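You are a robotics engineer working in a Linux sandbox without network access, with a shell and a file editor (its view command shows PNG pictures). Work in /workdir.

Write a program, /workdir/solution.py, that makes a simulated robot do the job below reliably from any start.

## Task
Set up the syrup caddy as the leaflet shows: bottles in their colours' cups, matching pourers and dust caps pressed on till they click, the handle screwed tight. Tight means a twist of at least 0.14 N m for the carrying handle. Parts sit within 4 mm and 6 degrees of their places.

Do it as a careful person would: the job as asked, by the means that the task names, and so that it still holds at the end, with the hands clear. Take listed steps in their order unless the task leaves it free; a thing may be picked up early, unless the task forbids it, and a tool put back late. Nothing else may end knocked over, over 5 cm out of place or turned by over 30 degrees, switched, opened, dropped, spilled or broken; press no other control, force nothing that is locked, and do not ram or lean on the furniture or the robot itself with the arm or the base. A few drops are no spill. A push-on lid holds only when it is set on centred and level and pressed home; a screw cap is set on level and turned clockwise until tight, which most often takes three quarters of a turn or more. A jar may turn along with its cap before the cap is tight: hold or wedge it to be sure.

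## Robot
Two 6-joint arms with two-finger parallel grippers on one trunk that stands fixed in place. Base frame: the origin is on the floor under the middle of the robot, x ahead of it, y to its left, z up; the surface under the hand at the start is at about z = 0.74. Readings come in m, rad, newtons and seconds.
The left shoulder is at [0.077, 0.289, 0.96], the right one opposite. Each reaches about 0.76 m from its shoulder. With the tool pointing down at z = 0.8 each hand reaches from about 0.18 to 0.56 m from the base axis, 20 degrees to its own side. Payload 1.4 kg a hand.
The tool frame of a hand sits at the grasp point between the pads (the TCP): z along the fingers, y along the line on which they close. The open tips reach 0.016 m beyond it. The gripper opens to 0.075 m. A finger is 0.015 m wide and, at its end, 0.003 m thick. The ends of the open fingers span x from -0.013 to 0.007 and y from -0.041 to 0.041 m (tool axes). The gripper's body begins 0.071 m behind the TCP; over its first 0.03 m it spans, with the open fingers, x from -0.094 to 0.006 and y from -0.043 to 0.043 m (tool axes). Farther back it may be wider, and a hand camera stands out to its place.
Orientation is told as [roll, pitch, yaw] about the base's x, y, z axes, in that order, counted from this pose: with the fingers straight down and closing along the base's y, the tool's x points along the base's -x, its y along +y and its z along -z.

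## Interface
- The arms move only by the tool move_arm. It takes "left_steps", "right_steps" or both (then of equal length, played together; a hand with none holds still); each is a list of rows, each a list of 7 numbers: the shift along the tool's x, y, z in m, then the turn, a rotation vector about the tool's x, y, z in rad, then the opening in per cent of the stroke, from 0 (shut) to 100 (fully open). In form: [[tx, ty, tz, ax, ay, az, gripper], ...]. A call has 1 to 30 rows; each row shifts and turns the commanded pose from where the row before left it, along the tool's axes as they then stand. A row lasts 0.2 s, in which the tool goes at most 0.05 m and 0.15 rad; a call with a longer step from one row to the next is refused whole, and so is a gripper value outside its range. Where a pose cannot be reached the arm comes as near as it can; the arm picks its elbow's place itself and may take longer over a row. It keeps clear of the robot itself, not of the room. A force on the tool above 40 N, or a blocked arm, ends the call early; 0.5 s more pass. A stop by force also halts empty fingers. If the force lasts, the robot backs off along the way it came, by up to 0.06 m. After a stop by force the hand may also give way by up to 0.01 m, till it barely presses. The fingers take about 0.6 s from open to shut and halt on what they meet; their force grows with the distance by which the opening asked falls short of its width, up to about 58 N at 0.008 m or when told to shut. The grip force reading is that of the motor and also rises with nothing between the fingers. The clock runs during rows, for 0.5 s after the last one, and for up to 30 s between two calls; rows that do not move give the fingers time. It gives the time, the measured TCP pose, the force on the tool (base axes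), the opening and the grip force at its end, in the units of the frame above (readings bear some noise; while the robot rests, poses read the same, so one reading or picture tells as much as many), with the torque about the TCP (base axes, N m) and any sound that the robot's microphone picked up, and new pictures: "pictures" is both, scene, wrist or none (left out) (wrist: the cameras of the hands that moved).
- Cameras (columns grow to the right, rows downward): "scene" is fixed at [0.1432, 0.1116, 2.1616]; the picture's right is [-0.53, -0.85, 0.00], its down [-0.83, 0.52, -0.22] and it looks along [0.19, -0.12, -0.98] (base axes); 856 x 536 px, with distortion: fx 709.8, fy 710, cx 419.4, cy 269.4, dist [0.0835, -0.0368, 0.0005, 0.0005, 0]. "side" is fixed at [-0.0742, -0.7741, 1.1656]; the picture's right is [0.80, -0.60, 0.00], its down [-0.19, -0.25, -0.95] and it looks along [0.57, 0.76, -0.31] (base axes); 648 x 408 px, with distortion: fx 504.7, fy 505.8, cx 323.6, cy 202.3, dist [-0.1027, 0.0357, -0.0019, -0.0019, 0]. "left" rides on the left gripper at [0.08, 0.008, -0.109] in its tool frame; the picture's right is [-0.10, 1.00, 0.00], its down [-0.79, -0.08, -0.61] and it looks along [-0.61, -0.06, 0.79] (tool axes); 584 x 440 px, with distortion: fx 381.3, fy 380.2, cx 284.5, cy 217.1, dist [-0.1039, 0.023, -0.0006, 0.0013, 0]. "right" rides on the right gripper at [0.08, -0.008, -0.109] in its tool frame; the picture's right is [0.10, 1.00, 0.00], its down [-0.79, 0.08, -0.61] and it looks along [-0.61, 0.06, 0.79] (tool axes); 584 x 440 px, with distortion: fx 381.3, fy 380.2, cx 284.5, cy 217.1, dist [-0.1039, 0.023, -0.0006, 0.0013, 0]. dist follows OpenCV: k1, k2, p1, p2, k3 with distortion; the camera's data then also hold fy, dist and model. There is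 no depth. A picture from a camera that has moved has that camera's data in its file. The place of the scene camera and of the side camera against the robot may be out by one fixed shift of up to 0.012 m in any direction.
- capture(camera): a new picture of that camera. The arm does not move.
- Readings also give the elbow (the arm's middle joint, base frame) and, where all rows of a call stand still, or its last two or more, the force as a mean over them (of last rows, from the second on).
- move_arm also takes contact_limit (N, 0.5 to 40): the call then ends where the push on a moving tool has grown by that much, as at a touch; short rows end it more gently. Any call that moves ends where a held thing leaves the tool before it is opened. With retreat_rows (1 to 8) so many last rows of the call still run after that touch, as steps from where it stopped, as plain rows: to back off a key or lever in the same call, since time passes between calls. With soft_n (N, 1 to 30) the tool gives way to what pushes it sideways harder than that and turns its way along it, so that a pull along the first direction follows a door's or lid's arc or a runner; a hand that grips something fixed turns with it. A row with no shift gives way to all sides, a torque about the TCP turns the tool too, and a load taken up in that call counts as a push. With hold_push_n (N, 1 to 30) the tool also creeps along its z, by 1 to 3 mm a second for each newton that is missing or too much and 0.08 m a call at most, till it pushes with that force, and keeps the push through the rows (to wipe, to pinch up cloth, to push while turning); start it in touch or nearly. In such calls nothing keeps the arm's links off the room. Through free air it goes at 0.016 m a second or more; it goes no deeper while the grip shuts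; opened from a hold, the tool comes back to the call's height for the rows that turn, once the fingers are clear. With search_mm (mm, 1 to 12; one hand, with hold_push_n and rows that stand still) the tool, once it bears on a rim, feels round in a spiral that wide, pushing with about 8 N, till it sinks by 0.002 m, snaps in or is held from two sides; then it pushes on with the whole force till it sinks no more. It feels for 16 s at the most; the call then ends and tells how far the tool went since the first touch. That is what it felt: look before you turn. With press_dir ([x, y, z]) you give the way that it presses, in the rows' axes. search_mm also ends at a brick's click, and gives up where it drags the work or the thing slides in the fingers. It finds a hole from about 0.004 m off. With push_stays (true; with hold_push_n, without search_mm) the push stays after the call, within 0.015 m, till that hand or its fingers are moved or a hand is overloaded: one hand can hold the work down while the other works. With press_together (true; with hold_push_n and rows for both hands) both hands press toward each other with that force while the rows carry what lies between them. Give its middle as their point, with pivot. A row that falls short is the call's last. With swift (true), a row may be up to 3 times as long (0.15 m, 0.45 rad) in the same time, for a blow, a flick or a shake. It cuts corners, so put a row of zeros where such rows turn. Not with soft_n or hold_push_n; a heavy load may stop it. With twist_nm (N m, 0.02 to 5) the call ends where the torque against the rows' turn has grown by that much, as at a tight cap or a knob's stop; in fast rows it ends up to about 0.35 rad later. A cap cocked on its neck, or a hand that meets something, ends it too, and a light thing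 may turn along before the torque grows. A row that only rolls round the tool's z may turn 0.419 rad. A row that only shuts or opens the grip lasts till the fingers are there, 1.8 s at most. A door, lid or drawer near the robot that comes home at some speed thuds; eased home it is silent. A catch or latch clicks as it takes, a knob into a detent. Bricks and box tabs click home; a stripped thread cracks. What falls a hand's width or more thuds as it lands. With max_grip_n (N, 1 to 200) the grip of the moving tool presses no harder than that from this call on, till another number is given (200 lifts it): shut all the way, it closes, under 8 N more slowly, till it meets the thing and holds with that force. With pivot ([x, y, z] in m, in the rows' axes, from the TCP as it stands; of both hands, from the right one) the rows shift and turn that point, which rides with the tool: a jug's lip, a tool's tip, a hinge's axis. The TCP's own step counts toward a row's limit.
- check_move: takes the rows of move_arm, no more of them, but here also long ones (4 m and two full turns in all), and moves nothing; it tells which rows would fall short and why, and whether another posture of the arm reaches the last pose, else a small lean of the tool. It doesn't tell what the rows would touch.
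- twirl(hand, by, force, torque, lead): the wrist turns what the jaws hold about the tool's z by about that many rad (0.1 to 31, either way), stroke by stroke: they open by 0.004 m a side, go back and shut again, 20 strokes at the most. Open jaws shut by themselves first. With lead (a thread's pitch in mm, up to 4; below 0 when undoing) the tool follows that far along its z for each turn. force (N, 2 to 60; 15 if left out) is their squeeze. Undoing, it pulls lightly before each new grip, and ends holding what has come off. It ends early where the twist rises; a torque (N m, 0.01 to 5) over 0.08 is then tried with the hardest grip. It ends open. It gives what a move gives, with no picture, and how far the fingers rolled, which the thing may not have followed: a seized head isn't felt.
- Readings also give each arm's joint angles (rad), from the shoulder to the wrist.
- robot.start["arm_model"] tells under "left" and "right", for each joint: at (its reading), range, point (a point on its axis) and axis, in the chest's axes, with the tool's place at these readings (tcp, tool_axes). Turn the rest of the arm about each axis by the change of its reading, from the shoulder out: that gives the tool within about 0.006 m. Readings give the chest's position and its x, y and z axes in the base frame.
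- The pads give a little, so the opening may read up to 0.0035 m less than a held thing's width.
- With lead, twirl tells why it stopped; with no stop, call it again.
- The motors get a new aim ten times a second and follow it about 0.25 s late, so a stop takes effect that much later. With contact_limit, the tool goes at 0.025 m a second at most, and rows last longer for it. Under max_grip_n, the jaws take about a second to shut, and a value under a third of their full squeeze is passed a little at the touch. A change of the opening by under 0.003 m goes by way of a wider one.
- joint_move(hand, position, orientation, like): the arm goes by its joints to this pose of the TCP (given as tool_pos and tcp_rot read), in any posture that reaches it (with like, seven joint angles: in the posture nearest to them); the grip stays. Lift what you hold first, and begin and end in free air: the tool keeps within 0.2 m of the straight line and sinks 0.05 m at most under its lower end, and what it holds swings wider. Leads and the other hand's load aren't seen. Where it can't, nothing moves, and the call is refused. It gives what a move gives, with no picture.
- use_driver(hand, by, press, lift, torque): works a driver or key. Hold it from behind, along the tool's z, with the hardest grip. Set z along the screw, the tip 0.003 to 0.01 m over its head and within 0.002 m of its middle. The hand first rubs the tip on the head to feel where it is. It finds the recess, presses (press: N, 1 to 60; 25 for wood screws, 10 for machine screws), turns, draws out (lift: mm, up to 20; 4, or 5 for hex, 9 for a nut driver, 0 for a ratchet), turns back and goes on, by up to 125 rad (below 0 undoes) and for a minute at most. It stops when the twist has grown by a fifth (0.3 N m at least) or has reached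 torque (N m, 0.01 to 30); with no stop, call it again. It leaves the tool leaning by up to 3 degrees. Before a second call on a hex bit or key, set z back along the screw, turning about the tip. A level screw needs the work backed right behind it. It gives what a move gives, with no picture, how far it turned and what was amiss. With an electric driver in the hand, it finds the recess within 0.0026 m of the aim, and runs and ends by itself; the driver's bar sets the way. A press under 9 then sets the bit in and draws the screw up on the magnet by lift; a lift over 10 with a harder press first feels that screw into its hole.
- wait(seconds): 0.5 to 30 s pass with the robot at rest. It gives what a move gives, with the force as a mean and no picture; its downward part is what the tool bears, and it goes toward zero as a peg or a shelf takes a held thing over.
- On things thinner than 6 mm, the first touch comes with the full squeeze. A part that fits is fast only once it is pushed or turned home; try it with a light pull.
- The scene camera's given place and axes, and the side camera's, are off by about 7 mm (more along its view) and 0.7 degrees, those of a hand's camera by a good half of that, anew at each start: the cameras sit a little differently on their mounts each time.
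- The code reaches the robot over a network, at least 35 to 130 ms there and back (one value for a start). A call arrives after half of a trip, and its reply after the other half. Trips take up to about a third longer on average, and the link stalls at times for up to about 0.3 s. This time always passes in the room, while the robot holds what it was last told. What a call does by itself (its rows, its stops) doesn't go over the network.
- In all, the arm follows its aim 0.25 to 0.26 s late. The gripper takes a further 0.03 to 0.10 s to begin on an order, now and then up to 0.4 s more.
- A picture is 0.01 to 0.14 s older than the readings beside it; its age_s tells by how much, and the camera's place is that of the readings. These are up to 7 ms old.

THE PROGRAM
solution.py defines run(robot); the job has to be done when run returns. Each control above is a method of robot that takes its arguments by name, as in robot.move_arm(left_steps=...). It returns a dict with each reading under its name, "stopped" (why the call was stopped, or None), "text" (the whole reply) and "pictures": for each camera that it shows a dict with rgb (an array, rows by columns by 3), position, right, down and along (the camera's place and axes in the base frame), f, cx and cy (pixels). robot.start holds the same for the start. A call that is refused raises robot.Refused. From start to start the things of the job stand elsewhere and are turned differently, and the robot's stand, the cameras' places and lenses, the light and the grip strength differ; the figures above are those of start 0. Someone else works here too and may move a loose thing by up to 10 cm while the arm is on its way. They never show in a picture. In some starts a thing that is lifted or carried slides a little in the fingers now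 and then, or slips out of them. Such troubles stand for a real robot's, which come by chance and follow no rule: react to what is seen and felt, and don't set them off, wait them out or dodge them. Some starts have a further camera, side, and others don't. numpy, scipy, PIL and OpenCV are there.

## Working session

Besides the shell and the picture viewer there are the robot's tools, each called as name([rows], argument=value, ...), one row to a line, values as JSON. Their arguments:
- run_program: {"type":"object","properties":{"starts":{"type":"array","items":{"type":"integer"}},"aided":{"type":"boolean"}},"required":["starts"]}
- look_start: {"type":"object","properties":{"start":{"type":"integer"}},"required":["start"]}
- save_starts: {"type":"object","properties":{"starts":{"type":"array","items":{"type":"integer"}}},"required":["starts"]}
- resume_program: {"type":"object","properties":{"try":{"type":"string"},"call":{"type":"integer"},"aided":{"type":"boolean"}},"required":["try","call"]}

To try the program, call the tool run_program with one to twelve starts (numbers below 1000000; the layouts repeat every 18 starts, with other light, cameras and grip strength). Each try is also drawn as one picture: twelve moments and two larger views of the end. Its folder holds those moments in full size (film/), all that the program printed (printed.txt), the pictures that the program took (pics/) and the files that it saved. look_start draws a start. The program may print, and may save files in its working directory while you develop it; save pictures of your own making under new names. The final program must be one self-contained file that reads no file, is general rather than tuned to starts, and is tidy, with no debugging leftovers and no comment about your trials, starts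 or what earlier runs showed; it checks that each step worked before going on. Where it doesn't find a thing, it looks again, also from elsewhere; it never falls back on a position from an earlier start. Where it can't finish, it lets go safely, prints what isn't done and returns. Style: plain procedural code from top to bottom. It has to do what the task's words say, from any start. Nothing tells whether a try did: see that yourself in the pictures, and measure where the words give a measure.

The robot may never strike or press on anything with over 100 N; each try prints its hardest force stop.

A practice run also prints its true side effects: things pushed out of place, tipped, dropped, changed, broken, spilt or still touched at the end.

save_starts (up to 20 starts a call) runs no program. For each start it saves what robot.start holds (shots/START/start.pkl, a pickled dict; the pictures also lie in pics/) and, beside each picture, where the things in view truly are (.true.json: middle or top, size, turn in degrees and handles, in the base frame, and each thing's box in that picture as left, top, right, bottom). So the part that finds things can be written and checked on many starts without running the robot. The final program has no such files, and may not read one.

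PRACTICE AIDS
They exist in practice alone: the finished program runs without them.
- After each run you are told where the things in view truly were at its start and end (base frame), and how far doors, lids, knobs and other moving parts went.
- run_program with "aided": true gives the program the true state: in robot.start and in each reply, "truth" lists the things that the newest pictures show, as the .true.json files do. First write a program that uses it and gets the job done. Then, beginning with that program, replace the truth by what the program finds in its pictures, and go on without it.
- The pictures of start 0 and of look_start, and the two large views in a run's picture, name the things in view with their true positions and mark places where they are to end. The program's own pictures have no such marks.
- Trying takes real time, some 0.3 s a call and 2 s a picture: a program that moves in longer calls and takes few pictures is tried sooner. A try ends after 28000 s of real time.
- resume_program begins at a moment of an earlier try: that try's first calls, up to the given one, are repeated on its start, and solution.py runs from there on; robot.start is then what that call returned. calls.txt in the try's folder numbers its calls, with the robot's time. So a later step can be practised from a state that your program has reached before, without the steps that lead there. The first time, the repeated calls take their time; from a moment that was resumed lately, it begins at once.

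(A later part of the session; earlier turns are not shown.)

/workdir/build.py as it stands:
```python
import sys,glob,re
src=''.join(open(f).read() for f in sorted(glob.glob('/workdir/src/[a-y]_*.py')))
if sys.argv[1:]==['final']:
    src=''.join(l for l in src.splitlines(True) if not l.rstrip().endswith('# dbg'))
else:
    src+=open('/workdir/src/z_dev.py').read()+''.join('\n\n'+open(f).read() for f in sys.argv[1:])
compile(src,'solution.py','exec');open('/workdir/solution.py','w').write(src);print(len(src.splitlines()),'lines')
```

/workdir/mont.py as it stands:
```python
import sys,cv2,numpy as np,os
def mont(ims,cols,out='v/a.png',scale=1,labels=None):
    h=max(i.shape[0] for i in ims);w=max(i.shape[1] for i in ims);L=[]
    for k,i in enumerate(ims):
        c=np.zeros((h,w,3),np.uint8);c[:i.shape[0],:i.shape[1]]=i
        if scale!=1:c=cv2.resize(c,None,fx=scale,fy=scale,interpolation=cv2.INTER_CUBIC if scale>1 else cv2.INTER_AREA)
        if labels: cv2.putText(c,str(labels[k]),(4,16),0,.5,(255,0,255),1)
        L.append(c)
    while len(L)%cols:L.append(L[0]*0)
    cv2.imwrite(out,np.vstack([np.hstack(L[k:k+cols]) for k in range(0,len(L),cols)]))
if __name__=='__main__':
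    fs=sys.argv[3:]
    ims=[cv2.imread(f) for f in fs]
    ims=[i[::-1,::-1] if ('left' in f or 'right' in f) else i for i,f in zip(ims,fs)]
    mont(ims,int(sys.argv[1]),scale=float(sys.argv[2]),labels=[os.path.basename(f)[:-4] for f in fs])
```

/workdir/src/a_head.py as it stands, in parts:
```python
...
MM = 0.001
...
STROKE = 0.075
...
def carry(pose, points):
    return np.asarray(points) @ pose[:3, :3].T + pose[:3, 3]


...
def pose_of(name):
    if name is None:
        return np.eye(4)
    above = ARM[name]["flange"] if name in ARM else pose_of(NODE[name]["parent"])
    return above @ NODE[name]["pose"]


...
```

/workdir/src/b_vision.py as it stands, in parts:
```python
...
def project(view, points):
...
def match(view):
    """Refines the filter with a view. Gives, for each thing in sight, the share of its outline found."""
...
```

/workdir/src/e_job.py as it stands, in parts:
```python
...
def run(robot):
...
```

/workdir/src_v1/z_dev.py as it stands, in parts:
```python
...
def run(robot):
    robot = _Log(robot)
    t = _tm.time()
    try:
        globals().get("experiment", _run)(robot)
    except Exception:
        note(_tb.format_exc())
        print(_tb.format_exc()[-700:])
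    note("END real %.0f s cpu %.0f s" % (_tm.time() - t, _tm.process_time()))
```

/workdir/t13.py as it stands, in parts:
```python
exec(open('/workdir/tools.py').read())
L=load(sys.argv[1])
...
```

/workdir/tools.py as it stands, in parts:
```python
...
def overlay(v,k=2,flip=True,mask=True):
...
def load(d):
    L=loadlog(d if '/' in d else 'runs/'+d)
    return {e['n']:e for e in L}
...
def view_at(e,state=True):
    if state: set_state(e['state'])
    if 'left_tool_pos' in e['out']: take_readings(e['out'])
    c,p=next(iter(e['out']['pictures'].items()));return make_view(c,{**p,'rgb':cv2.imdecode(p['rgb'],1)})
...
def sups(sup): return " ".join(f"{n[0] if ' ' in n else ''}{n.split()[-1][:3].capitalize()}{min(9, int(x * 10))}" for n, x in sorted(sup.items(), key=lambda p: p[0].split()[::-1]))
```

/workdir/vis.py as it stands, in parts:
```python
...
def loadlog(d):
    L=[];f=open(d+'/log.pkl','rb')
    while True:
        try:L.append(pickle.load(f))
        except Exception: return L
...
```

View /workdir/v/a.png

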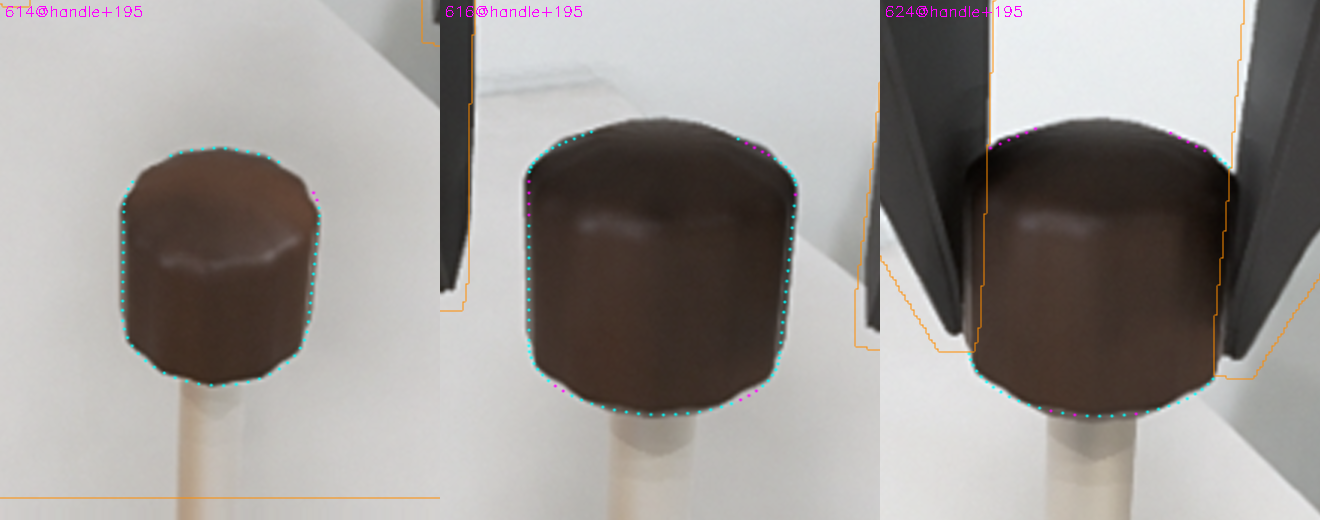

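```bash
cd /workdir && sed -i 's/print(_tb.format_exc()\[-700:\])/print(_tb.format_exc()[-120:])/' src/z_dev.py && python3 build.py
```

```text
1588 lines
```

run_program(starts=[2,3,4,5,6,7,8,9,10,12], aided=true)

```text
start 2: the program ran to its end; ended at 1115 s after 879 calls; force stops 0; side effects: none; picture: runs/012_start2/film.png
truly, at the start (base frame, m): syrup caddy base middle [0.579, 0.066, 0.762], turned -79.0 degrees; red syrup bottle middle [0.481, 0.334, 0.801], turned -70.0 degrees; green syrup bottle middle [0.686, 0.261, 0.801], turned -112.0 degrees; yellow syrup bottle middle [0.407, 0.307, 0.801], turned -109.0 degrees; blue syrup bottle middle [0.595, 0.28, 0.801], turned -116.0 degrees; purple syrup bottle middle [0.649, 0.374, 0.801], turned -118.0 degrees; red pourer middle [0.506, -0.248, 0.785], turned -108.0 degrees; red dust cap middle [0.426, -0.331, 0.782], turned -108.0 degrees; green pourer middle [0.473, -0.347, 0.785], turned -108.0 degrees; green dust cap middle [0.474, -0.183, 0.782], turned -108.0 degrees; yellow pourer middle [0.538, -0.149, 0.785], turned -108.0 degrees; yellow dust cap middle [0.442, -0.282, 0.782], turned -108.0 degrees; blue pourer middle [0.522, -0.199, 0.785], turned -108.0 degrees; blue dust cap middle [0.491, -0.134, 0.782], turned -108.0 degrees; purple pourer middle [0.489, -0.297, 0.785], turned -108.0 degrees; purple dust cap middle [0.458, -0.232, 0.782], turned -108.0 degrees
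truly, at the end (base frame, m): syrup caddy base middle [0.426, 0.007, 0.762], turned -81.0 degrees; red syrup bottle middle [0.359, -0.003, 0.823], turned -124.0 degrees; green syrup bottle middle [0.416, -0.059, 0.823], turned -151.0 degrees; yellow syrup bottle middle [0.487, -0.022, 0.823], turned -151.0 degrees; blue syrup bottle middle [0.475, 0.056, 0.823], turned -154.0 degrees; purple syrup bottle middle [0.395, 0.069, 0.823], turned -177.0 degrees; red pourer middle [0.359, -0.003, 0.899], turned -72.0 degrees; red dust cap middle [0.359, -0.003, 0.928], turned -68.0 degrees; green pourer middle [0.416, -0.059, 0.899], turned -67.0 degrees; green dust cap middle [0.416, -0.059, 0.928], turned -95.0 degrees; yellow pourer middle [0.487, -0.022, 0.899], turned -97.0 degrees; yellow dust cap middle [0.487, -0.022, 0.928], turned -69.0 degrees; blue pourer middle [0.475, 0.056, 0.899], turned -61.0 degrees; blue dust cap middle [0.475, 0.056, 0.928], turned -100.0 degrees; purple pourer middle [0.396, 0.069, 0.899], turned 1.0 degrees; purple dust cap middle [0.396, 0.069, 0.928], turned -14.0 degrees
Done.

start 3: the program ran to its end; ended at 148 s after 109 calls; force stops 0; side effects: syrup green is still touched; picture: runs/012_start3/film.png
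truly, at the start (base frame, m): syrup caddy base middle [0.616, 0.039, 0.762], turned -93.0 degrees; red syrup bottle middle [0.42, 0.274, 0.801], turned -78.0 degrees; green syrup bottle middle [0.618, 0.258, 0.801], turned -109.0 degrees; yellow syrup bottle middle [0.483, 0.435, 0.801], turned -101.0 degrees; blue syrup bottle middle [0.549, 0.249, 0.801], turned -100.0 degrees; purple syrup bottle middle [0.545, 0.351, 0.801], turned -82.0 degrees; red pourer middle [0.508, -0.258, 0.785], turned -95.0 degrees; red dust cap middle [0.45, -0.358, 0.782], turned -95.0 degrees; green pourer middle [0.5, -0.362, 0.785], turned -95.0 degrees; green dust cap middle [0.463, -0.202, 0.782], turned -95.0 degrees; yellow pourer middle [0.517, -0.155, 0.785], turned -95.0 degrees; yellow dust cap middle [0.454, -0.306, 0.782], turned -95.0 degrees; blue pourer middle [0.513, -0.206, 0.785], turned -95.0 degrees; blue dust cap middle [0.468, -0.15, 0.782], turned -95.0 degrees; purple pourer middle [0.504, -0.31, 0.785], turned -95.0 degrees; purple dust cap middle [0.459, -0.254, 0.782], turned -95.0 degrees
truly, at the end (base frame, m): syrup caddy base middle [0.426, 0.006, 0.762], turned -91.0 degrees; red syrup bottle middle [0.42, 0.274, 0.801], turned -78.0 degrees; green syrup bottle middle [0.618, 0.258, 0.829], turned -109.0 degrees; yellow syrup bottle middle [0.479, -0.034, 0.823], turned -157.0 degrees; blue syrup bottle middle [0.549, 0.249, 0.801], turned -100.0 degrees; purple syrup bottle middle [0.545, 0.351, 0.801], turned -82.0 degrees; red pourer middle [0.508, -0.258, 0.785], turned -95.0 degrees; red dust cap middle [0.45, -0.358, 0.782], turned -95.0 degrees; green pourer middle [0.5, -0.362, 0.785], turned -95.0 degrees; green dust cap middle [0.463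, -0.202, 0.782], turned -95.0 degrees; yellow pourer middle [0.517, -0.155, 0.785], turned -95.0 degrees; yellow dust cap middle [0.454, -0.306, 0.782], turned -95.0 degrees; blue pourer middle [0.513, -0.206, 0.785], turned -95.0 degrees; blue dust cap middle [0.468, -0.15, 0.782], turned -95.0 degrees; purple pourer middle [0.504, -0.31, 0.785], turned -95.0 degrees; purple dust cap middle [0.459, -0.254, 0.782], turned -95.0 degrees
Setback: the caddy is not where it was
Setback: the caddy is not where it was
Setback: the caddy is not where it was
Setback: the red cup is not where it was
Setback: the left hand has no free way
Setback: the left hand has no free way
Setback: the left hand has no free way
Setback: the left hand has no free way
 File "solution.py", line 1473, in persist
    raise Trouble("too many setbacks")
<run_path>.Trouble: too many setbacks

start 4: the program ran to its end; ended at 1124 s after 888 calls; force stops 0; side effects: none; picture: runs/012_start4/film.png
truly, at the start (base frame, m): syrup caddy base middle [0.591, 0.008, 0.762], turned -87.0 degrees; red syrup bottle middle [0.359, 0.161, 0.801], turned -80.0 degrees; green syrup bottle middle [0.643, 0.27, 0.801], turned -73.0 degrees; yellow syrup bottle middle [0.419, 0.333, 0.801], turned -98.0 degrees; blue syrup bottle middle [0.518, 0.214, 0.801], turned -68.0 degrees; purple syrup bottle middle [0.513, 0.306, 0.801], turned -87.0 degrees; red pourer middle [0.479, -0.283, 0.785], turned -67.0 degrees; red dust cap middle [0.473, -0.398, 0.782], turned -67.0 degrees; green pourer middle [0.519, -0.379, 0.785], turned -67.0 degrees; green dust cap middle [0.413, -0.254, 0.782], turned -67.0 degrees; yellow pourer middle [0.439, -0.187, 0.785], turned -67.0 degrees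; yellow dust cap middle [0.453, -0.35, 0.782], turned -67.0 degrees; blue pourer middle [0.459, -0.235, 0.785], turned -67.0 degrees; blue dust cap middle [0.393, -0.206, 0.782], turned -67.0 degrees; purple pourer middle [0.499, -0.331, 0.785], turned -67.0 degrees; purple dust cap middle [0.433, -0.302, 0.782], turned -67.0 degrees
truly, at the end (base frame, m): syrup caddy base middle [0.426, -0.003, 0.762], turned -88.0 degrees; red syrup bottle middle [0.358, -0.004, 0.823], turned -102.0 degrees; green syrup bottle middle [0.407, -0.067, 0.823], turned -101.0 degrees; yellow syrup bottle middle [0.482, -0.041, 0.823], turned -144.0 degrees; blue syrup bottle middle [0.479, 0.039, 0.823], turned -103.0 degrees; purple syrup bottle middle [0.403, 0.062, 0.823], turned -149.0 degrees; red pourer middle [0.358, -0.004, 0.899], turned -27.0 degrees; red dust cap middle [0.358, -0.004, 0.928], turned -9.0 degrees; green pourer middle [0.407, -0.067, 0.899], turned 28.0 degrees; green dust cap middle [0.407, -0.067, 0.928], turned -42.0 degrees; yellow pourer middle [0.482, -0.041, 0.899], turned -52.0 degrees; yellow dust cap middle [0.482, -0.041, 0.928], turned -29.0 degrees; blue pourer middle [0.479, 0.039, 0.899], turned -43.0 degrees; blue dust cap middle [0.479, 0.039, 0.928], turned -46.0 degrees; purple pourer middle [0.403, 0.062, 0.899], turned 25.0 degrees; purple dust cap middle [0.403, 0.062, 0.928], turned 26.0 degrees
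Done.

start 5: the program ran to its end; ended at 805 s after 650 calls; force stops 0; side effects: none; picture: runs/012_start5/film.png
truly, at the start (base frame, m): syrup caddy base middle [0.542, 0.047, 0.762], turned -96.0 degrees; red syrup bottle middle [0.393, 0.229, 0.801], turned -104.0 degrees; green syrup bottle middle [0.648, 0.262, 0.801], turned -74.0 degrees; yellow syrup bottle middle [0.498, 0.463, 0.801], turned -76.0 degrees; blue syrup bottle middle [0.566, 0.218, 0.801], turned -73.0 degrees; purple syrup bottle middle [0.561, 0.347, 0.801], turned -118.0 degrees; red pourer middle [0.521, -0.279, 0.785], turned -99.0 degrees; red dust cap middle [0.455, -0.373, 0.782], turned -99.0 degrees; green pourer middle [0.504, -0.381, 0.785], turned -99.0 degrees; green dust cap middle [0.48, -0.219, 0.782], turned -99.0 degrees; yellow pourer middle [0.538, -0.176, 0.785], turned -99.0 degrees; yellow dust cap middle [0.463, -0.322, 0.782], turned -99.0 degrees; blue pourer middle [0.529, -0.227, 0.785], turned -99.0 degrees; blue dust cap middle [0.488, -0.168, 0.782], turned -99.0 degrees; purple pourer middle [0.512, -0.33, 0.785], turned -99.0 degrees; purple dust cap middle [0.471, -0.27, 0.782], turned -99.0 degrees
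truly, at the end (base frame, m): syrup caddy base middle [0.405, 0.004, 0.762], turned -93.0 degrees; red syrup bottle middle [0.336, 0.006, 0.823], turned -140.0 degrees; green syrup bottle middle [0.381, -0.061, 0.823], turned -107.0 degrees; yellow syrup bottle middle [0.458, -0.039, 0.823], turned -135.0 degrees; blue syrup bottle middle [0.461, 0.04, 0.823], turned -98.0 degrees; purple syrup bottle middle [0.386, 0.069, 0.823], turned -111.0 degrees; red pourer middle [0.336, 0.006, 0.899], turned -55.0 degrees; red dust cap middle [0.336, 0.006, 0.928], turned -67.0 degrees; green pourer middle [0.381, -0.061, 0.899], turned -53.0 degrees; green dust cap middle [0.381, -0.061, 0.928], turned -74.0 degrees; yellow pourer middle [0.458, -0.039, 0.899], turned -79.0 degrees; yellow dust cap middle [0.458, -0.039, 0.928], turned -64.0 degrees; blue pourer middle [0.461, 0.04, 0.899], turned -58.0 degrees; blue dust cap middle [0.461, 0.04, 0.928], turned -59.0 degrees; purple pourer middle [0.386, 0.069, 0.899], turned 12.0 degrees; purple dust cap middle [0.386, 0.069, 0.928], turned 10.0 degrees
Setback: the handle is not where it was
Setback: the handle is not where it was
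Setback: the handle is not where it was
Setback: the handle is not where it was
 File "solution.py", line 1473, in persist
    raise Trouble("too many setbacks")
<run_path>.Trouble: too many setbacks

start 6: the program ran to its end; ended at 1144 s after 875 calls; force stops 0; side effects: none; picture: runs/012_start6/film.png
truly, at the start (base frame, m): syrup caddy base middle [0.575, -0.001, 0.762], turned -78.0 degrees; red syrup bottle middle [0.428, 0.204, 0.801], turned -107.0 degrees; green syrup bottle middle [0.631, 0.203, 0.801], turned -75.0 degrees; yellow syrup bottle middle [0.537, 0.318, 0.801], turned -78.0 degrees; blue syrup bottle middle [0.531, 0.204, 0.801], turned -103.0 degrees; purple syrup bottle middle [0.696, 0.305, 0.801], turned -64.0 degrees; red pourer middle [0.498, -0.282, 0.785], turned -65.0 degrees; red dust cap middle [0.495, -0.398, 0.782], turned -65.0 degrees; green pourer middle [0.541, -0.377, 0.785], turned -65.0 degrees; green dust cap middle [0.43, -0.256, 0.782], turned -65.0 degrees; yellow pourer middle [0.454, -0.188, 0.785], turned -65.0 degrees; yellow dust cap middle [0.474, -0.35, 0.782], turned -65.0 degrees; blue pourer middle [0.476, -0.235, 0.785], turned -65.0 degrees; blue dust cap middle [0.409, -0.208, 0.782], turned -65.0 degrees; purple pourer middle [0.519, -0.33, 0.785], turned -65.0 degrees; purple dust cap middle [0.452, -0.303, 0.782], turned -65.0 degrees
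truly, at the end (base frame, m): syrup caddy base middle [0.415, 0.0, 0.762], turned -78.0 degrees; red syrup bottle middle [0.349, -0.013, 0.823], turned -140.0 degrees; green syrup bottle middle [0.409, -0.066, 0.823], turned -88.0 degrees; yellow syrup bottle middle [0.477, -0.026, 0.823], turned -114.0 degrees; blue syrup bottle middle [0.46, 0.052, 0.823], turned -124.0 degrees; purple syrup bottle middle [0.381, 0.059, 0.823], turned -108.0 degrees; red pourer middle [0.349, -0.013, 0.899], turned -26.0 degrees; red dust cap middle [0.349, -0.013, 0.928], turned -9.0 degrees; green pourer middle [0.409, -0.066, 0.899], turned 7.0 degrees; green dust cap middle [0.409, -0.066, 0.928], turned -39.0 degrees; yellow pourer middle [0.477, -0.026, 0.899], turned -47.0 degrees; yellow dust cap middle [0.477, -0.026, 0.928], turned -14.0 degrees; blue pourer middle [0.46, 0.052, 0.899], turned -39.0 degrees; blue dust cap middle [0.46, 0.052, 0.928], turned -40.0 degrees; purple pourer middle [0.381, 0.059, 0.899], turned 16.0 degrees; purple dust cap middle [0.381, 0.059, 0.928], turned 24.0 degrees
Done.

start 7: the program ran to its end; ended at 180 s after 125 calls; force stops 0; side effects: none; picture: runs/012_start7/film.png
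truly, at the start (base frame, m): syrup caddy base middle [0.535, 0.056, 0.762], turned -76.0 degrees; red syrup bottle middle [0.488, 0.299, 0.801], turned -95.0 degrees; green syrup bottle middle [0.643, 0.267, 0.801], turned -82.0 degrees; yellow syrup bottle middle [0.415, 0.434, 0.801], turned -60.0 degrees; blue syrup bottle middle [0.569, 0.296, 0.801], turned -119.0 degrees; purple syrup bottle middle [0.693, 0.372, 0.801], turned -76.0 degrees; red pourer middle [0.532, -0.255, 0.785], turned -85.0 degrees; red dust cap middle [0.492, -0.363, 0.782], turned -85.0 degrees; green pourer middle [0.542, -0.358, 0.785], turned -85.0 degrees; green dust cap middle [0.477, -0.208, 0.782], turned -85.0 degrees; yellow pourer middle [0.522, -0.151, 0.785], turned -85.0 degrees; yellow dust cap middle [0.487, -0.311, 0.782], turned -85.0 degrees; blue pourer middle [0.527, -0.203, 0.785], turned -85.0 degrees; blue dust cap middle [0.473, -0.156, 0.782], turned -85.0 degrees; purple pourer middle [0.537, -0.307, 0.785], turned -85.0 degrees; purple dust cap middle [0.482, -0.259, 0.782], turned -85.0 degrees
truly, at the end (base frame, m): syrup caddy base middle [0.424, 0.012, 0.762], turned -74.0 degrees; red syrup bottle middle [0.488, 0.299, 0.801], turned -95.0 degrees; green syrup bottle middle [0.422, -0.055, 0.823], turned -70.0 degrees; yellow syrup bottle middle [0.488, -0.011, 0.823], turned -116.0 degrees; blue syrup bottle middle [0.569, 0.296, 0.801], turned -119.0 degrees; purple syrup bottle middle [0.693, 0.372, 0.801], turned -76.0 degrees; red pourer middle [0.532, -0.255, 0.785], turned -85.0 degrees; red dust cap middle [0.492, -0.363, 0.782], turned -85.0 degrees; green pourer middle [0.542, -0.358, 0.785], turned -85.0 degrees; green dust cap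 middle [0.477, -0.208, 0.782], turned -85.0 degrees; yellow pourer middle [0.522, -0.151, 0.785], turned -85.0 degrees; yellow dust cap middle [0.487, -0.311, 0.782], turned -85.0 degrees; blue pourer middle [0.527, -0.203, 0.785], turned -85.0 degrees; blue dust cap middle [0.473, -0.156, 0.782], turned -85.0 degrees; purple pourer middle [0.537, -0.307, 0.785], turned -85.0 degrees; purple dust cap middle [0.482, -0.259, 0.782], turned -85.0 degrees
Setback: the blue bottle is not where it was
Setback: the blue bottle is not where it was
Setback: the blue bottle is not where it was
Setback: the blue bottle is not where it was
 File "solution.py", line 1473, in persist
    raise Trouble("too many setbacks")
<run_path>.Trouble: too many setbacks

start 8: the program ran to its end; ended at 1147 s after 911 calls; force stops 0; side effects: none; picture: runs/012_start8/film.png
truly, at the start (base frame, m): syrup caddy base middle [0.59, 0.055, 0.762], turned -105.0 degrees; red syrup bottle middle [0.408, 0.333, 0.801], turned -97.0 degrees; green syrup bottle middle [0.682, 0.254, 0.801], turned -79.0 degrees; yellow syrup bottle middle [0.484, 0.374, 0.801], turned -55.0 degrees; blue syrup bottle middle [0.377, 0.191, 0.801], turned -95.0 degrees; purple syrup bottle middle [0.578, 0.281, 0.801], turned -52.0 degrees; red pourer middle [0.558, -0.249, 0.785], turned -87.0 degrees; red dust cap middle [0.513, -0.356, 0.782], turned -87.0 degrees; green pourer middle [0.563, -0.353, 0.785], turned -87.0 degrees; green dust cap middle [0.505, -0.2, 0.782], turned -87.0 degrees; yellow pourer middle [0.552, -0.145, 0.785], turned -87.0 degrees; yellow dust cap middle [0.51, -0.304, 0.782], turned -87.0 degrees; blue pourer middle [0.555, -0.197, 0.785], turned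 -87.0 degrees; blue dust cap middle [0.503, -0.148, 0.782], turned -87.0 degrees; purple pourer middle [0.56, -0.301, 0.785], turned -87.0 degrees; purple dust cap middle [0.508, -0.252, 0.782], turned -87.0 degrees
truly, at the end (base frame, m): syrup caddy base middle [0.41, 0.003, 0.762], turned -107.0 degrees; red syrup bottle middle [0.346, 0.024, 0.823], turned -130.0 degrees; green syrup bottle middle [0.371, -0.052, 0.823], turned -142.0 degrees; yellow syrup bottle middle [0.451, -0.051, 0.823], turned -109.0 degrees; blue syrup bottle middle [0.474, 0.024, 0.823], turned -142.0 degrees; purple syrup bottle middle [0.409, 0.072, 0.823], turned -84.0 degrees; red pourer middle [0.346, 0.024, 0.899], turned -47.0 degrees; red dust cap middle [0.346, 0.024, 0.928], turned -63.0 degrees; green pourer middle [0.371, -0.052, 0.899], turned -43.0 degrees; green dust cap middle [0.371, -0.052, 0.928], turned -63.0 degrees; yellow pourer middle [0.451, -0.051, 0.899], turned -74.0 degrees; yellow dust cap middle [0.451, -0.051, 0.928], turned -56.0 degrees; blue pourer middle [0.474, 0.024, 0.899], turned -64.0 degrees; blue dust cap middle [0.474, 0.024, 0.928], turned -63.0 degrees; purple pourer middle [0.409, 0.072, 0.899], turned -30.0 degrees; purple dust cap middle [0.409, 0.072, 0.928], turned -36.0 degrees
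Done.

start 9: the program ran to its end; ended at 1123 s after 903 calls; force stops 0; side effects: none; picture: runs/012_start9/film.png
truly, at the start (base frame, m): syrup caddy base middle [0.585, 0.061, 0.762], turned -87.0 degrees; red syrup bottle middle [0.368, 0.307, 0.801], turned -106.0 degrees; green syrup bottle middle [0.623, 0.252, 0.801], turned -103.0 degrees; yellow syrup bottle middle [0.446, 0.462, 0.801], turned -73.0 degrees; blue syrup bottle middle [0.392, 0.146, 0.801], turned -113.0 degrees; purple syrup bottle middle [0.488, 0.295, 0.801], turned -68.0 degrees; red pourer middle [0.537, -0.27, 0.785], turned -66.0 degrees; red dust cap middle [0.532, -0.385, 0.782], turned -66.0 degrees; green pourer middle [0.578, -0.365, 0.785], turned -66.0 degrees; green dust cap middle [0.47, -0.242, 0.782], turned -66.0 degrees; yellow pourer middle [0.495, -0.175, 0.785], turned -66.0 degrees; yellow dust cap middle [0.512, -0.338, 0.782], turned -66.0 degrees; blue pourer middle [0.516, -0.222, 0.785], turned -66.0 degrees; blue dust cap middle [0.449, -0.195, 0.782], turned -66.0 degrees; purple pourer middle [0.557, -0.318, 0.785], turned -66.0 degrees; purple dust cap middle [0.491, -0.29, 0.782], turned -66.0 degrees
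truly, at the end (base frame, m): syrup caddy base middle [0.423, 0.005, 0.762], turned -86.0 degrees; red syrup bottle middle [0.356, 0.001, 0.823], turned -153.0 degrees; green syrup bottle middle [0.408, -0.06, 0.823], turned -132.0 degrees; yellow syrup bottle middle [0.482, -0.031, 0.823], turned -137.0 degrees; blue syrup bottle middle [0.476, 0.048, 0.823], turned -119.0 degrees; purple syrup bottle middle [0.397, 0.069, 0.823], turned -126.0 degrees; red pourer middle [0.356, 0.001, 0.899], turned -26.0 degrees; red dust cap middle [0.356, 0.001, 0.928], turned -8.0 degrees; green pourer middle [0.408, -0.06, 0.899], turned 23.0 degrees; green dust cap middle [0.408, -0.06, 0.928], turned -40.0 degrees; yellow pourer middle [0.482, -0.031, 0.899], turned -48.0 degrees; yellow dust cap middle [0.482, -0.031, 0.928], turned -22.0 degrees; blue pourer middle [0.476, 0.048, 0.899], turned -40.0 degrees; blue dust cap middle [0.476, 0.048, 0.928], turned -41.0 degrees; purple pourer middle [0.397, 0.069, 0.899], turned 27.0 degrees; purple dust cap middle [0.397, 0.069, 0.928], turned 22.0 degrees
Done.

start 10: the program ran to its end; ended at 1129 s after 908 calls; force stops 0; side effects: none; picture: runs/012_start10/film.png
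truly, at the start (base frame, m): syrup caddy base middle [0.607, 0.034, 0.762], turned -123.0 degrees; red syrup bottle middle [0.355, 0.239, 0.801], turned -85.0 degrees; green syrup bottle middle [0.685, 0.231, 0.801], turned -82.0 degrees; yellow syrup bottle middle [0.528, 0.293, 0.801], turned -81.0 degrees; blue syrup bottle middle [0.396, 0.161, 0.801], turned -64.0 degrees; purple syrup bottle middle [0.627, 0.42, 0.801], turned -98.0 degrees; red pourer middle [0.521, -0.278, 0.785], turned -99.0 degrees; red dust cap middle [0.456, -0.373, 0.782], turned -99.0 degrees; green pourer middle [0.505, -0.381, 0.785], turned -99.0 degrees; green dust cap middle [0.48, -0.219, 0.782], turned -99.0 degrees; yellow pourer middle [0.537, -0.175, 0.785], turned -99.0 degrees; yellow dust cap middle [0.464, -0.322, 0.782], turned -99.0 degrees; blue pourer middle [0.529, -0.227, 0.785], turned -99.0 degrees; blue dust cap middle [0.488, -0.168, 0.782], turned -99.0 degrees; purple pourer middle [0.513, -0.329, 0.785], turned -99.0 degrees; purple dust cap middle [0.472, -0.27, 0.782], turned -99.0 degrees
truly, at the end (base frame, m): syrup caddy base middle [0.419, 0.007, 0.762], turned -134.0 degrees; red syrup bottle middle [0.372, 0.055, 0.823], turned -112.0 degrees; green syrup bottle middle [0.361, -0.024, 0.823], turned -123.0 degrees; yellow syrup bottle middle [0.431, -0.059, 0.823], turned -172.0 degrees; blue syrup bottle middle [0.486, -0.002, 0.823], turned -77.0 degrees; purple syrup bottle middle [0.45, 0.069, 0.823], turned -139.0 degrees; red pourer middle [0.372, 0.055, 0.899], turned 7.0 degrees; red dust cap middle [0.372, 0.055, 0.928], turned -9.0 degrees; green pourer middle [0.361, -0.024, 0.899], turned -45.0 degrees; green dust cap middle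 [0.361, -0.024, 0.928], turned -66.0 degrees; yellow pourer middle [0.431, -0.059, 0.899], turned -80.0 degrees; yellow dust cap middle [0.431, -0.059, 0.928], turned -62.0 degrees; blue pourer middle [0.486, -0.002, 0.899], turned -62.0 degrees; blue dust cap middle [0.486, -0.002, 0.928], turned -63.0 degrees; purple pourer middle [0.45, 0.069, 0.899], turned -51.0 degrees; purple dust cap middle [0.45, 0.069, 0.928], turned -53.0 degrees
Setback: the caddy is not where it was
Setback: the right hand has no free way
Done.

start 12: the program ran to its end; ended at 425 s after 335 calls; force stops 0; side effects: none; picture: runs/012_start12/film.png
truly, at the start (base frame, m): syrup caddy base middle [0.544, -0.024, 0.762], turned -84.0 degrees; red syrup bottle middle [0.386, 0.162, 0.801], turned -123.0 degrees; green syrup bottle middle [0.65, 0.227, 0.801], turned -99.0 degrees; yellow syrup bottle middle [0.527, 0.359, 0.801], turned -85.0 degrees; blue syrup bottle middle [0.471, 0.144, 0.801], turned -103.0 degrees; purple syrup bottle middle [0.577, 0.263, 0.801], turned -98.0 degrees; red pourer middle [0.439, -0.318, 0.785], turned -85.0 degrees; red dust cap middle [0.399, -0.426, 0.782], turned -85.0 degrees; green pourer middle [0.449, -0.421, 0.785], turned -85.0 degrees; green dust cap middle [0.385, -0.271, 0.782], turned -85.0 degrees; yellow pourer middle [0.43, -0.214, 0.785], turned -85.0 degrees; yellow dust cap middle [0.394, -0.374, 0.782], turned -85.0 degrees; blue pourer middle [0.434, -0.266, 0.785], turned -85.0 degrees; blue dust cap middle [0.38, -0.219, 0.782], turned -85.0 degrees; purple pourer middle [0.444, -0.37, 0.785], turned -85.0 degrees; purple dust cap middle [0.39, -0.322, 0.782], turned -85.0 degrees
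truly, at the end (base frame, m): syrup caddy base middle [0.419, -0.005, 0.762], turned -85.0 degrees; red syrup bottle middle [0.351, -0.01, 0.823], turned -147.0 degrees; green syrup bottle middle [0.404, -0.071, 0.823], turned -123.0 degrees; yellow syrup bottle middle [0.478, -0.04, 0.823], turned -132.0 degrees; blue syrup bottle middle [0.471, 0.04, 0.823], turned -127.0 degrees; purple syrup bottle middle [0.393, 0.058, 0.823], turned -77.0 degrees; red pourer middle [0.439, -0.318, 0.785], turned -85.0 degrees; red dust cap middle [0.399, -0.426, 0.782], turned -85.0 degrees; green pourer middle [0.449, -0.421, 0.785], turned -85.0 degrees; green dust cap middle [0.385, -0.271, 0.782], turned -85.0 degrees; yellow pourer middle [0.478, -0.04, 0.899], turned -69.0 degrees; yellow dust cap middle [0.394, -0.374, 0.782], turned -85.0 degrees; blue pourer middle [0.471, 0.04, 0.899], turned -51.0 degrees; blue dust cap middle [0.38, -0.219, 0.782], turned -85.0 degrees; purple pourer middle [0.393, 0.058, 0.899], turned 27.0 degrees; purple dust cap middle [0.39, -0.322, 0.782], turned -85.0 degrees
Setback: the green pourer is not where it was
Setback: the green pourer is not where it was
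Setback: the green pourer is not where it was
Setback: the green pourer is not where it was
 File "solution.py", line 1473, in persist
    raise Trouble("too many setbacks")
<run_path>.Trouble: too many setbacks
```

```bash
cd /workdir; cat > rs.sh <<'EOF'
# summary of a batch
for d in runs/$1_*; do echo "== $d $(grep END $d/notes.txt | cut -d' ' -f3-) snaps $(grep -c snap $d/notes.txt)"
echo -n "  slides:"; awk '$2=="CHECKPOINT"{c=$4 $5} $2=="slide" && ($3>2||$3<-2){gsub(/[(),\047]/,"",c);printf " %s@%s:%s",c,$1,$3}' $d/notes.txt
echo -n " | stud:"; grep "RESULT stud" $d/notes.txt | cut -d' ' -f4- | tr '\n' ' '; echo -n "h "; grep STROKE $d/notes.txt | sed -n '1p;$p' | cut -d' ' -f5 | tr '\n' ' '
awk '$2=="turn"{gsub(/[\[\]]/," "); print $3":"$(NF-3)}' $d/notes.txt | tail -3 | tr '\n' ' '; awk '$2=="turn"{gsub(/[\[\]]/," "); f=sqrt($9^2+$10^2+$11^2); if(f>m)m=f} END{print "maxF",m}' $d/notes.txt
grep "TROUBLE\|!!" $d/notes.txt | grep -v "None \['heard: snap'\]" | cut -c1-110 | head -${2:-2}; done
EOF
bash rs.sh 012 1
```

```text
== runs/012_start10 real 1042 s cpu 75 s snaps 10
  slides: | stud:[ 0.2 -0.3  5.5] h 7.0 4.1 1312:0.16 1320:0.24 1328:0.6 maxF 8.02122
26 TROUBLE the caddy is not where it was
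== runs/012_start12 real 372 s cpu 37 s snaps 3
  slides: | stud:h maxF 
307 TROUBLE the green pourer is not where it was
== runs/012_start2 real 1052 s cpu 70 s snaps 10
  slides: | stud:[-0.4  1.3  6.1] h 6.4 2.8 1384:0.21 1392:0.24 1400:0.56 maxF 6.58863
== runs/012_start3 real 154 s cpu 17 s snaps 0
  slides: | stud:h maxF 
14 TROUBLE the caddy is not where it was
== runs/012_start4 real 982 s cpu 65 s snaps 10
  slides: | stud:[0.4 0.  6.9] h 6.3 3.2 1352:0.2 1360:0.25 1368:0.69 maxF 7.73951
== runs/012_start5 real 735 s cpu 67 s snaps 10
  slides: | stud:[1.8 0.1 6.4] h maxF 
634 TROUBLE the handle is not where it was
== runs/012_start6 real 1010 s cpu 66 s snaps 10
  slides: yellowbottle@37:12.0 | stud:[ 1.  -0.4  4.5] h 7.3 3.1 1320:0.13 1328:0.24 1336:0.52 maxF 5.67539
== runs/012_start7 real 162 s cpu 17 s snaps 0
  slides: | stud:h maxF 
103 TROUBLE the blue bottle is not where it was
== runs/012_start8 real 1019 s cpu 66 s snaps 10
  slides: | stud:[-0.5 -0.4  5.9] h 6.4 -0.1 1328:0.18 1336:0.26 1344:0.47 maxF 12.8942
== runs/012_start9 real 977 s cpu 65 s snaps 10
  slides: | stud:[-1.  -0.1  5.9] h 8.4 2.3 1336:0.3 1344:0.25 1352:0.67 maxF 10.0985
```

```bash
cd /workdir && cat > jumps.py <<'EOF'
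import sys,glob,numpy as np
from vis import loadlog
for d in sorted(glob.glob(f'runs/{sys.argv[1]}_*')):
    last={};out=[]
    for e in loadlog(d):
        o=e['out']
        if 'left_tool_pos' in o: H=[np.array(o[h+'_tool_pos']) for h in('left','right')]
        if not o.get('pictures'): continue
        for t in o.get('truth') or []:
            p=np.array(t['centre']);n=t['name']
            if n in last and np.linalg.norm(p-last[n][0])>.006 and abs(p[2]-last[n][0][2])<.0015 or t['tilt']>20 and n in last and last[n][2]<20: out.append(f"{n} {last[n][1]}-{e['n']} {((p-last[n][0])*1e3).round()} yaw {t['yaw']-last[n][3]} tilt {t['tilt']}")
            last[n]=(p,e['n'],t['tilt'],t['yaw'])
    print(d[5:],' | '.join(out[:6]))
EOF
python3 jumps.py 012; grep -v "lower\|lean\|bottle [a-z]* [01]" runs/012_start3/notes.txt | awk '$1<=45 || $1>=98' | cut -c1-150 | head -70
```

```text
012_start10 syrup caddy base 18-26 [-176.  -32.    0.] yaw -10.0 tilt 0 | syrup caddy base 33-40 [-11.   5.   0.] yaw -1.0 tilt 0
012_start12 syrup caddy base 20-27 [-125.   19.    0.] yaw -1.0 tilt 0
012_start2 syrup caddy base 18-25 [-160.  -56.    0.] yaw 2.0 tilt 0
012_start3 syrup caddy base 45-58 [-190.  -33.    0.] yaw 2.0 tilt 0
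012_start4 syrup caddy base 20-27 [-167.  -10.    0.] yaw -1.0 tilt 0
012_start5 syrup caddy base 18-26 [-137.  -43.    0.] yaw 3.0 tilt 0
012_start6 syrup caddy base 18-27 [-160.    1.    0.] yaw 0.0 tilt 0
012_start7 syrup caddy base 18-25 [-111.  -44.    0.] yaw 2.0 tilt 0
012_start8 syrup caddy base 18-28 [-183.  -53.    0.] yaw -1.0 tilt 0
012_start9 syrup caddy base 20-28 [-162.  -56.    0.] yaw 1.0 tilt 0
0 way left 18.0 [[0.25, 0.42, 1.03]]
1 way right 18.0 [[0.25, -0.42, 1.03]]
3 caddy 1.41 ['blue', 'purple', 'red', 'green', 'yellow'] 0.96
3 rack 1.55 {'pourer': (['yellow', 'blue', 'red', 'purple', 'green'], np.float32(0.114588)), 'cap': (['blue', 'green', 'purple', 'yellow', 'red'], np.
3    look scene 0.3s bBot3 gBot3 pBot3 rBot1 yBot3 bCap8 gCap7 pCap9 rCap9 yCap9 bCup9 gCup6 pCup7 rCup7 yCup8 Han9 bPou1 gPou8 pPou7 rPou2 yPou9 Sle8
3 CHECKPOINT calibrate ('left',)
4 way left 18.0 [[0.48, 0.053, 0.91]]
5 tips True
6    look left  0.3s bBot6 gBot7 Cad7 bCup8 gCup8 pCup9 rCup9 yCup7 yPou9
6    TRUTH caddy true [616  39 762] tilt 0 est-true [-3.1 -5.9 -0. ] est tilt 0.0
6 way left 18.0 [[0.525, 0.115, 0.9]]
7 tips True
8    look left  0.2s Cad8 bCap9 gCap9 pCap9 bCup9 gCup8 pCup9 rCup9 yCup6 bPou6 gPou6 pPou6 rPou7 yPou8 Sle9
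8    TRUTH caddy true [616  39 762] tilt 0 est-true [ 0.1 -4.6 -0. ] est tilt 0.0
8 way left 18.0 [[0.25, 0.42, 1.03]]
9 CHECKPOINT calibrate ('right',)
10 way right 18.0 [[0.475, -0.013, 0.91]]
11 tips True
12    look right 0.3s bBot6 gBot6 Cad9 bCup8 gCup9 pCup5 rCup9 yCup7 bPou9 yPou9
12    TRUTH caddy true [616  39 762] tilt 0 est-true [-0.6 -5.3 -0. ] est tilt 0.0
12 way right 18.0 [[0.541, -0.059, 0.9]]
13 tips True
14    look right 0.3s bBot0 gBot0 pBot1 rBot4 yBot0 Cad0 bCup0 gCup0 pCup0 rCup0 yCup0
14    TRUTH caddy true [616  39 762] tilt 0 est-true [-1.3 -4.5 -0. ] est tilt 0.0
14 TROUBLE the caddy is not where it was
15 way right 18.0 [[0.25, -0.42, 1.03]]
17 again caddy 0.91 [-4. -0.  0.  0.  0.  0.]
17 again rack 1.54 [ 1.  1.  0. -0. -0.  0.]
17    look scene 0.3s bBot3 gBot3 pBot3 rBot0 yBot3 bCap8 gCap6 pCap9 rCap9 yCap9 bCup9 gCup6 pCup7 rCup7 yCup9 Han8 bPou5 gPou8 pPou5 rPou4 yPou9 Sle
18 way right 18.0 [[0.472, -0.014, 0.91]]
19 tips True
20    look right 0.2s bBot0 gBot0 pBot0 Cad9 bCup8 gCup9 pCup8 rCup9 yCup8 yPou7
20    TRUTH caddy true [616  39 762] tilt 0 est-true [-1.7 -4.1  0. ] est tilt 0.0
20 way right 18.0 [[0.537, -0.06, 0.9]]
21 tips True
22    look right 0.3s bBot0 gBot0 pBot0 rBot6 yBot0 Cad1 bCup0 gCup0 pCup0 rCup0 yCup0
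22    TRUTH caddy true [616  39 762] tilt 0 est-true [-1.9 -4.2  0. ] est tilt 0.0
22 TROUBLE the caddy is not where it was
23 way right 18.0 [[0.25, -0.42, 1.03]]
25 again caddy 0.9 [-0. -1. -0. -0. -0.  0.]
25 again rack 1.53 [ 1.  2. -0. -0. -0. -0.]
25    look scene 0.3s bBot3 gBot3 pBot3 rBot0 yBot3 bCap8 gCap7 pCap9 rCap9 yCap9 bCup9 gCup6 pCup7 rCup7 yCup8 Han8 bPou4 gPou8 pPou5 rPou4 yPou9 Sle
26 way right 18.0 [[0.473, -0.013, 0.91]]
27 tips True
28    look right 0.2s bBot0 gBot1 pBot0 Cad0 bCup0 gCup0 pCup0 rCup0 yCup0 yPou0
28    TRUTH caddy true [616  39 762] tilt 0 est-true [-2.1 -4.6  0. ] est tilt 0.0
28 TROUBLE the caddy is not where it was
29 way right 18.0 [[0.25, -0.42, 1.03]]
31 again caddy 0.9 [ 0. -0. -0. -0. -0.  0.]
31 again rack 1.52 [ 1. -1. -0. -0. -0.  0.]
31    look scene 0.3s bBot3 gBot3 pBot3 rBot0 yBot3 bCap8 gCap7 pCap9 rCap9 yCap9 bCup8 gCup6 pCup8 rCup7 yCup9 Han9 bPou4 gPou8 pPou5 rPou5 yPou9 Sle
32 way right 18.0 [[0.472, -0.014, 0.91]]
33 tips True
34    look right 0.2s bBot0 gBot5 pBot4 Cad8 bCup8 gCup9 pCup8 rCup9 yCup8 yPou8
34    TRUTH caddy true [616  39 762] tilt 0 est-true [-1.7 -4.8  0. ] est tilt 0.0
34 way right 18.0 [[0.538, -0.06, 0.9]]
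35 tips True
36    look right 0.3s bBot5 gBot0 pBot3 rBot7 yBot5 Cad8 bCup8 gCup9 pCup8 rCup8 yCup8
36    TRUTH caddy true [616  39 762] tilt 0 est-true [-0.3 -3.6 -0. ] est tilt 0.0
36 CHECKPOINT bring_caddy ()
36 way right 18.0 [[0.52, 0.04, 0.857]]
38    look right 0.2s gBot0 Cad0 bCup0 gCup0 pCup0 rCup0 yCup0
38    TRUTH 
38 TROUBLE the red cup is not where it was
39 way right 18.0 [[0.25, -0.42, 1.03]]
41 again caddy 0.91 [-2. -1.  0. -0. -0. -0.]
41 again rack 1.52 [ 2. -1.  0.  0.  0. -0.]
41    look scene 0.3s bBot3 gBot3 pBot3 rBot0 yBot3 bCap9 gCap7 pCap9 rCap9 yCap9 bCup9 gCup6 pCup7 rCup7 yCup8 Han9 bPou5 gPou8 pPou5 rPou6 yPou9 Sle
41 way right 18.0 [[0.519, 0.038, 0.857]]
43    look right 0.2s gBot0 Cad7 bCup6 gCup8 pCup9 rCup9 yCup5
```

```bash
cd /workdir && cat > ov.py <<'EOF'
# ov.py run cols scale [run/]n[:raw|:pre][@name] ...
exec(open('/workdir/tools.py').read())
ims=[];k=float(sys.argv[3]);run=sys.argv[1];L=None
for a in sys.argv[4:]:
    if '/' in a: r,a=a.split('/');run=r if '_' in r else run.split('_')[0]+'_start'+r;L=None
    if L is None: L=load(run)
    a,_,name=a.partition('@');n,_,mode=a.partition(':');v=view_at(L[int(n)])
    if mode=='': print(n,sups(match(v)))
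    im=cv2.resize(np.clip(v['rgb'][...,::-1],0,255).astype(np.uint8),None,fx=k,fy=k,interpolation=cv2.INTER_CUBIC) if mode=='raw' else overlay(v,k,False)
    if name:
        name,_,h=name.replace('_',' ').partition('+');u=project(v,carry(pose_of(name),[0,0,float(h or 0)*MM]))*k
        im=cv2.getRectSubPix(im,(440,440),tuple(map(float,u.round())))
    ims.append(im[::-1,::-1] if 'scene' not in v['camera'] else im)
mont(ims,int(sys.argv[2]),labels=sys.argv[4:])
EOF
python3 ov.py 012_start3 3 0.85 14:pre 38:pre 10/26:pre 7/103:pre 12/307:pre 5/634:pre
```

```text
(no output)
```

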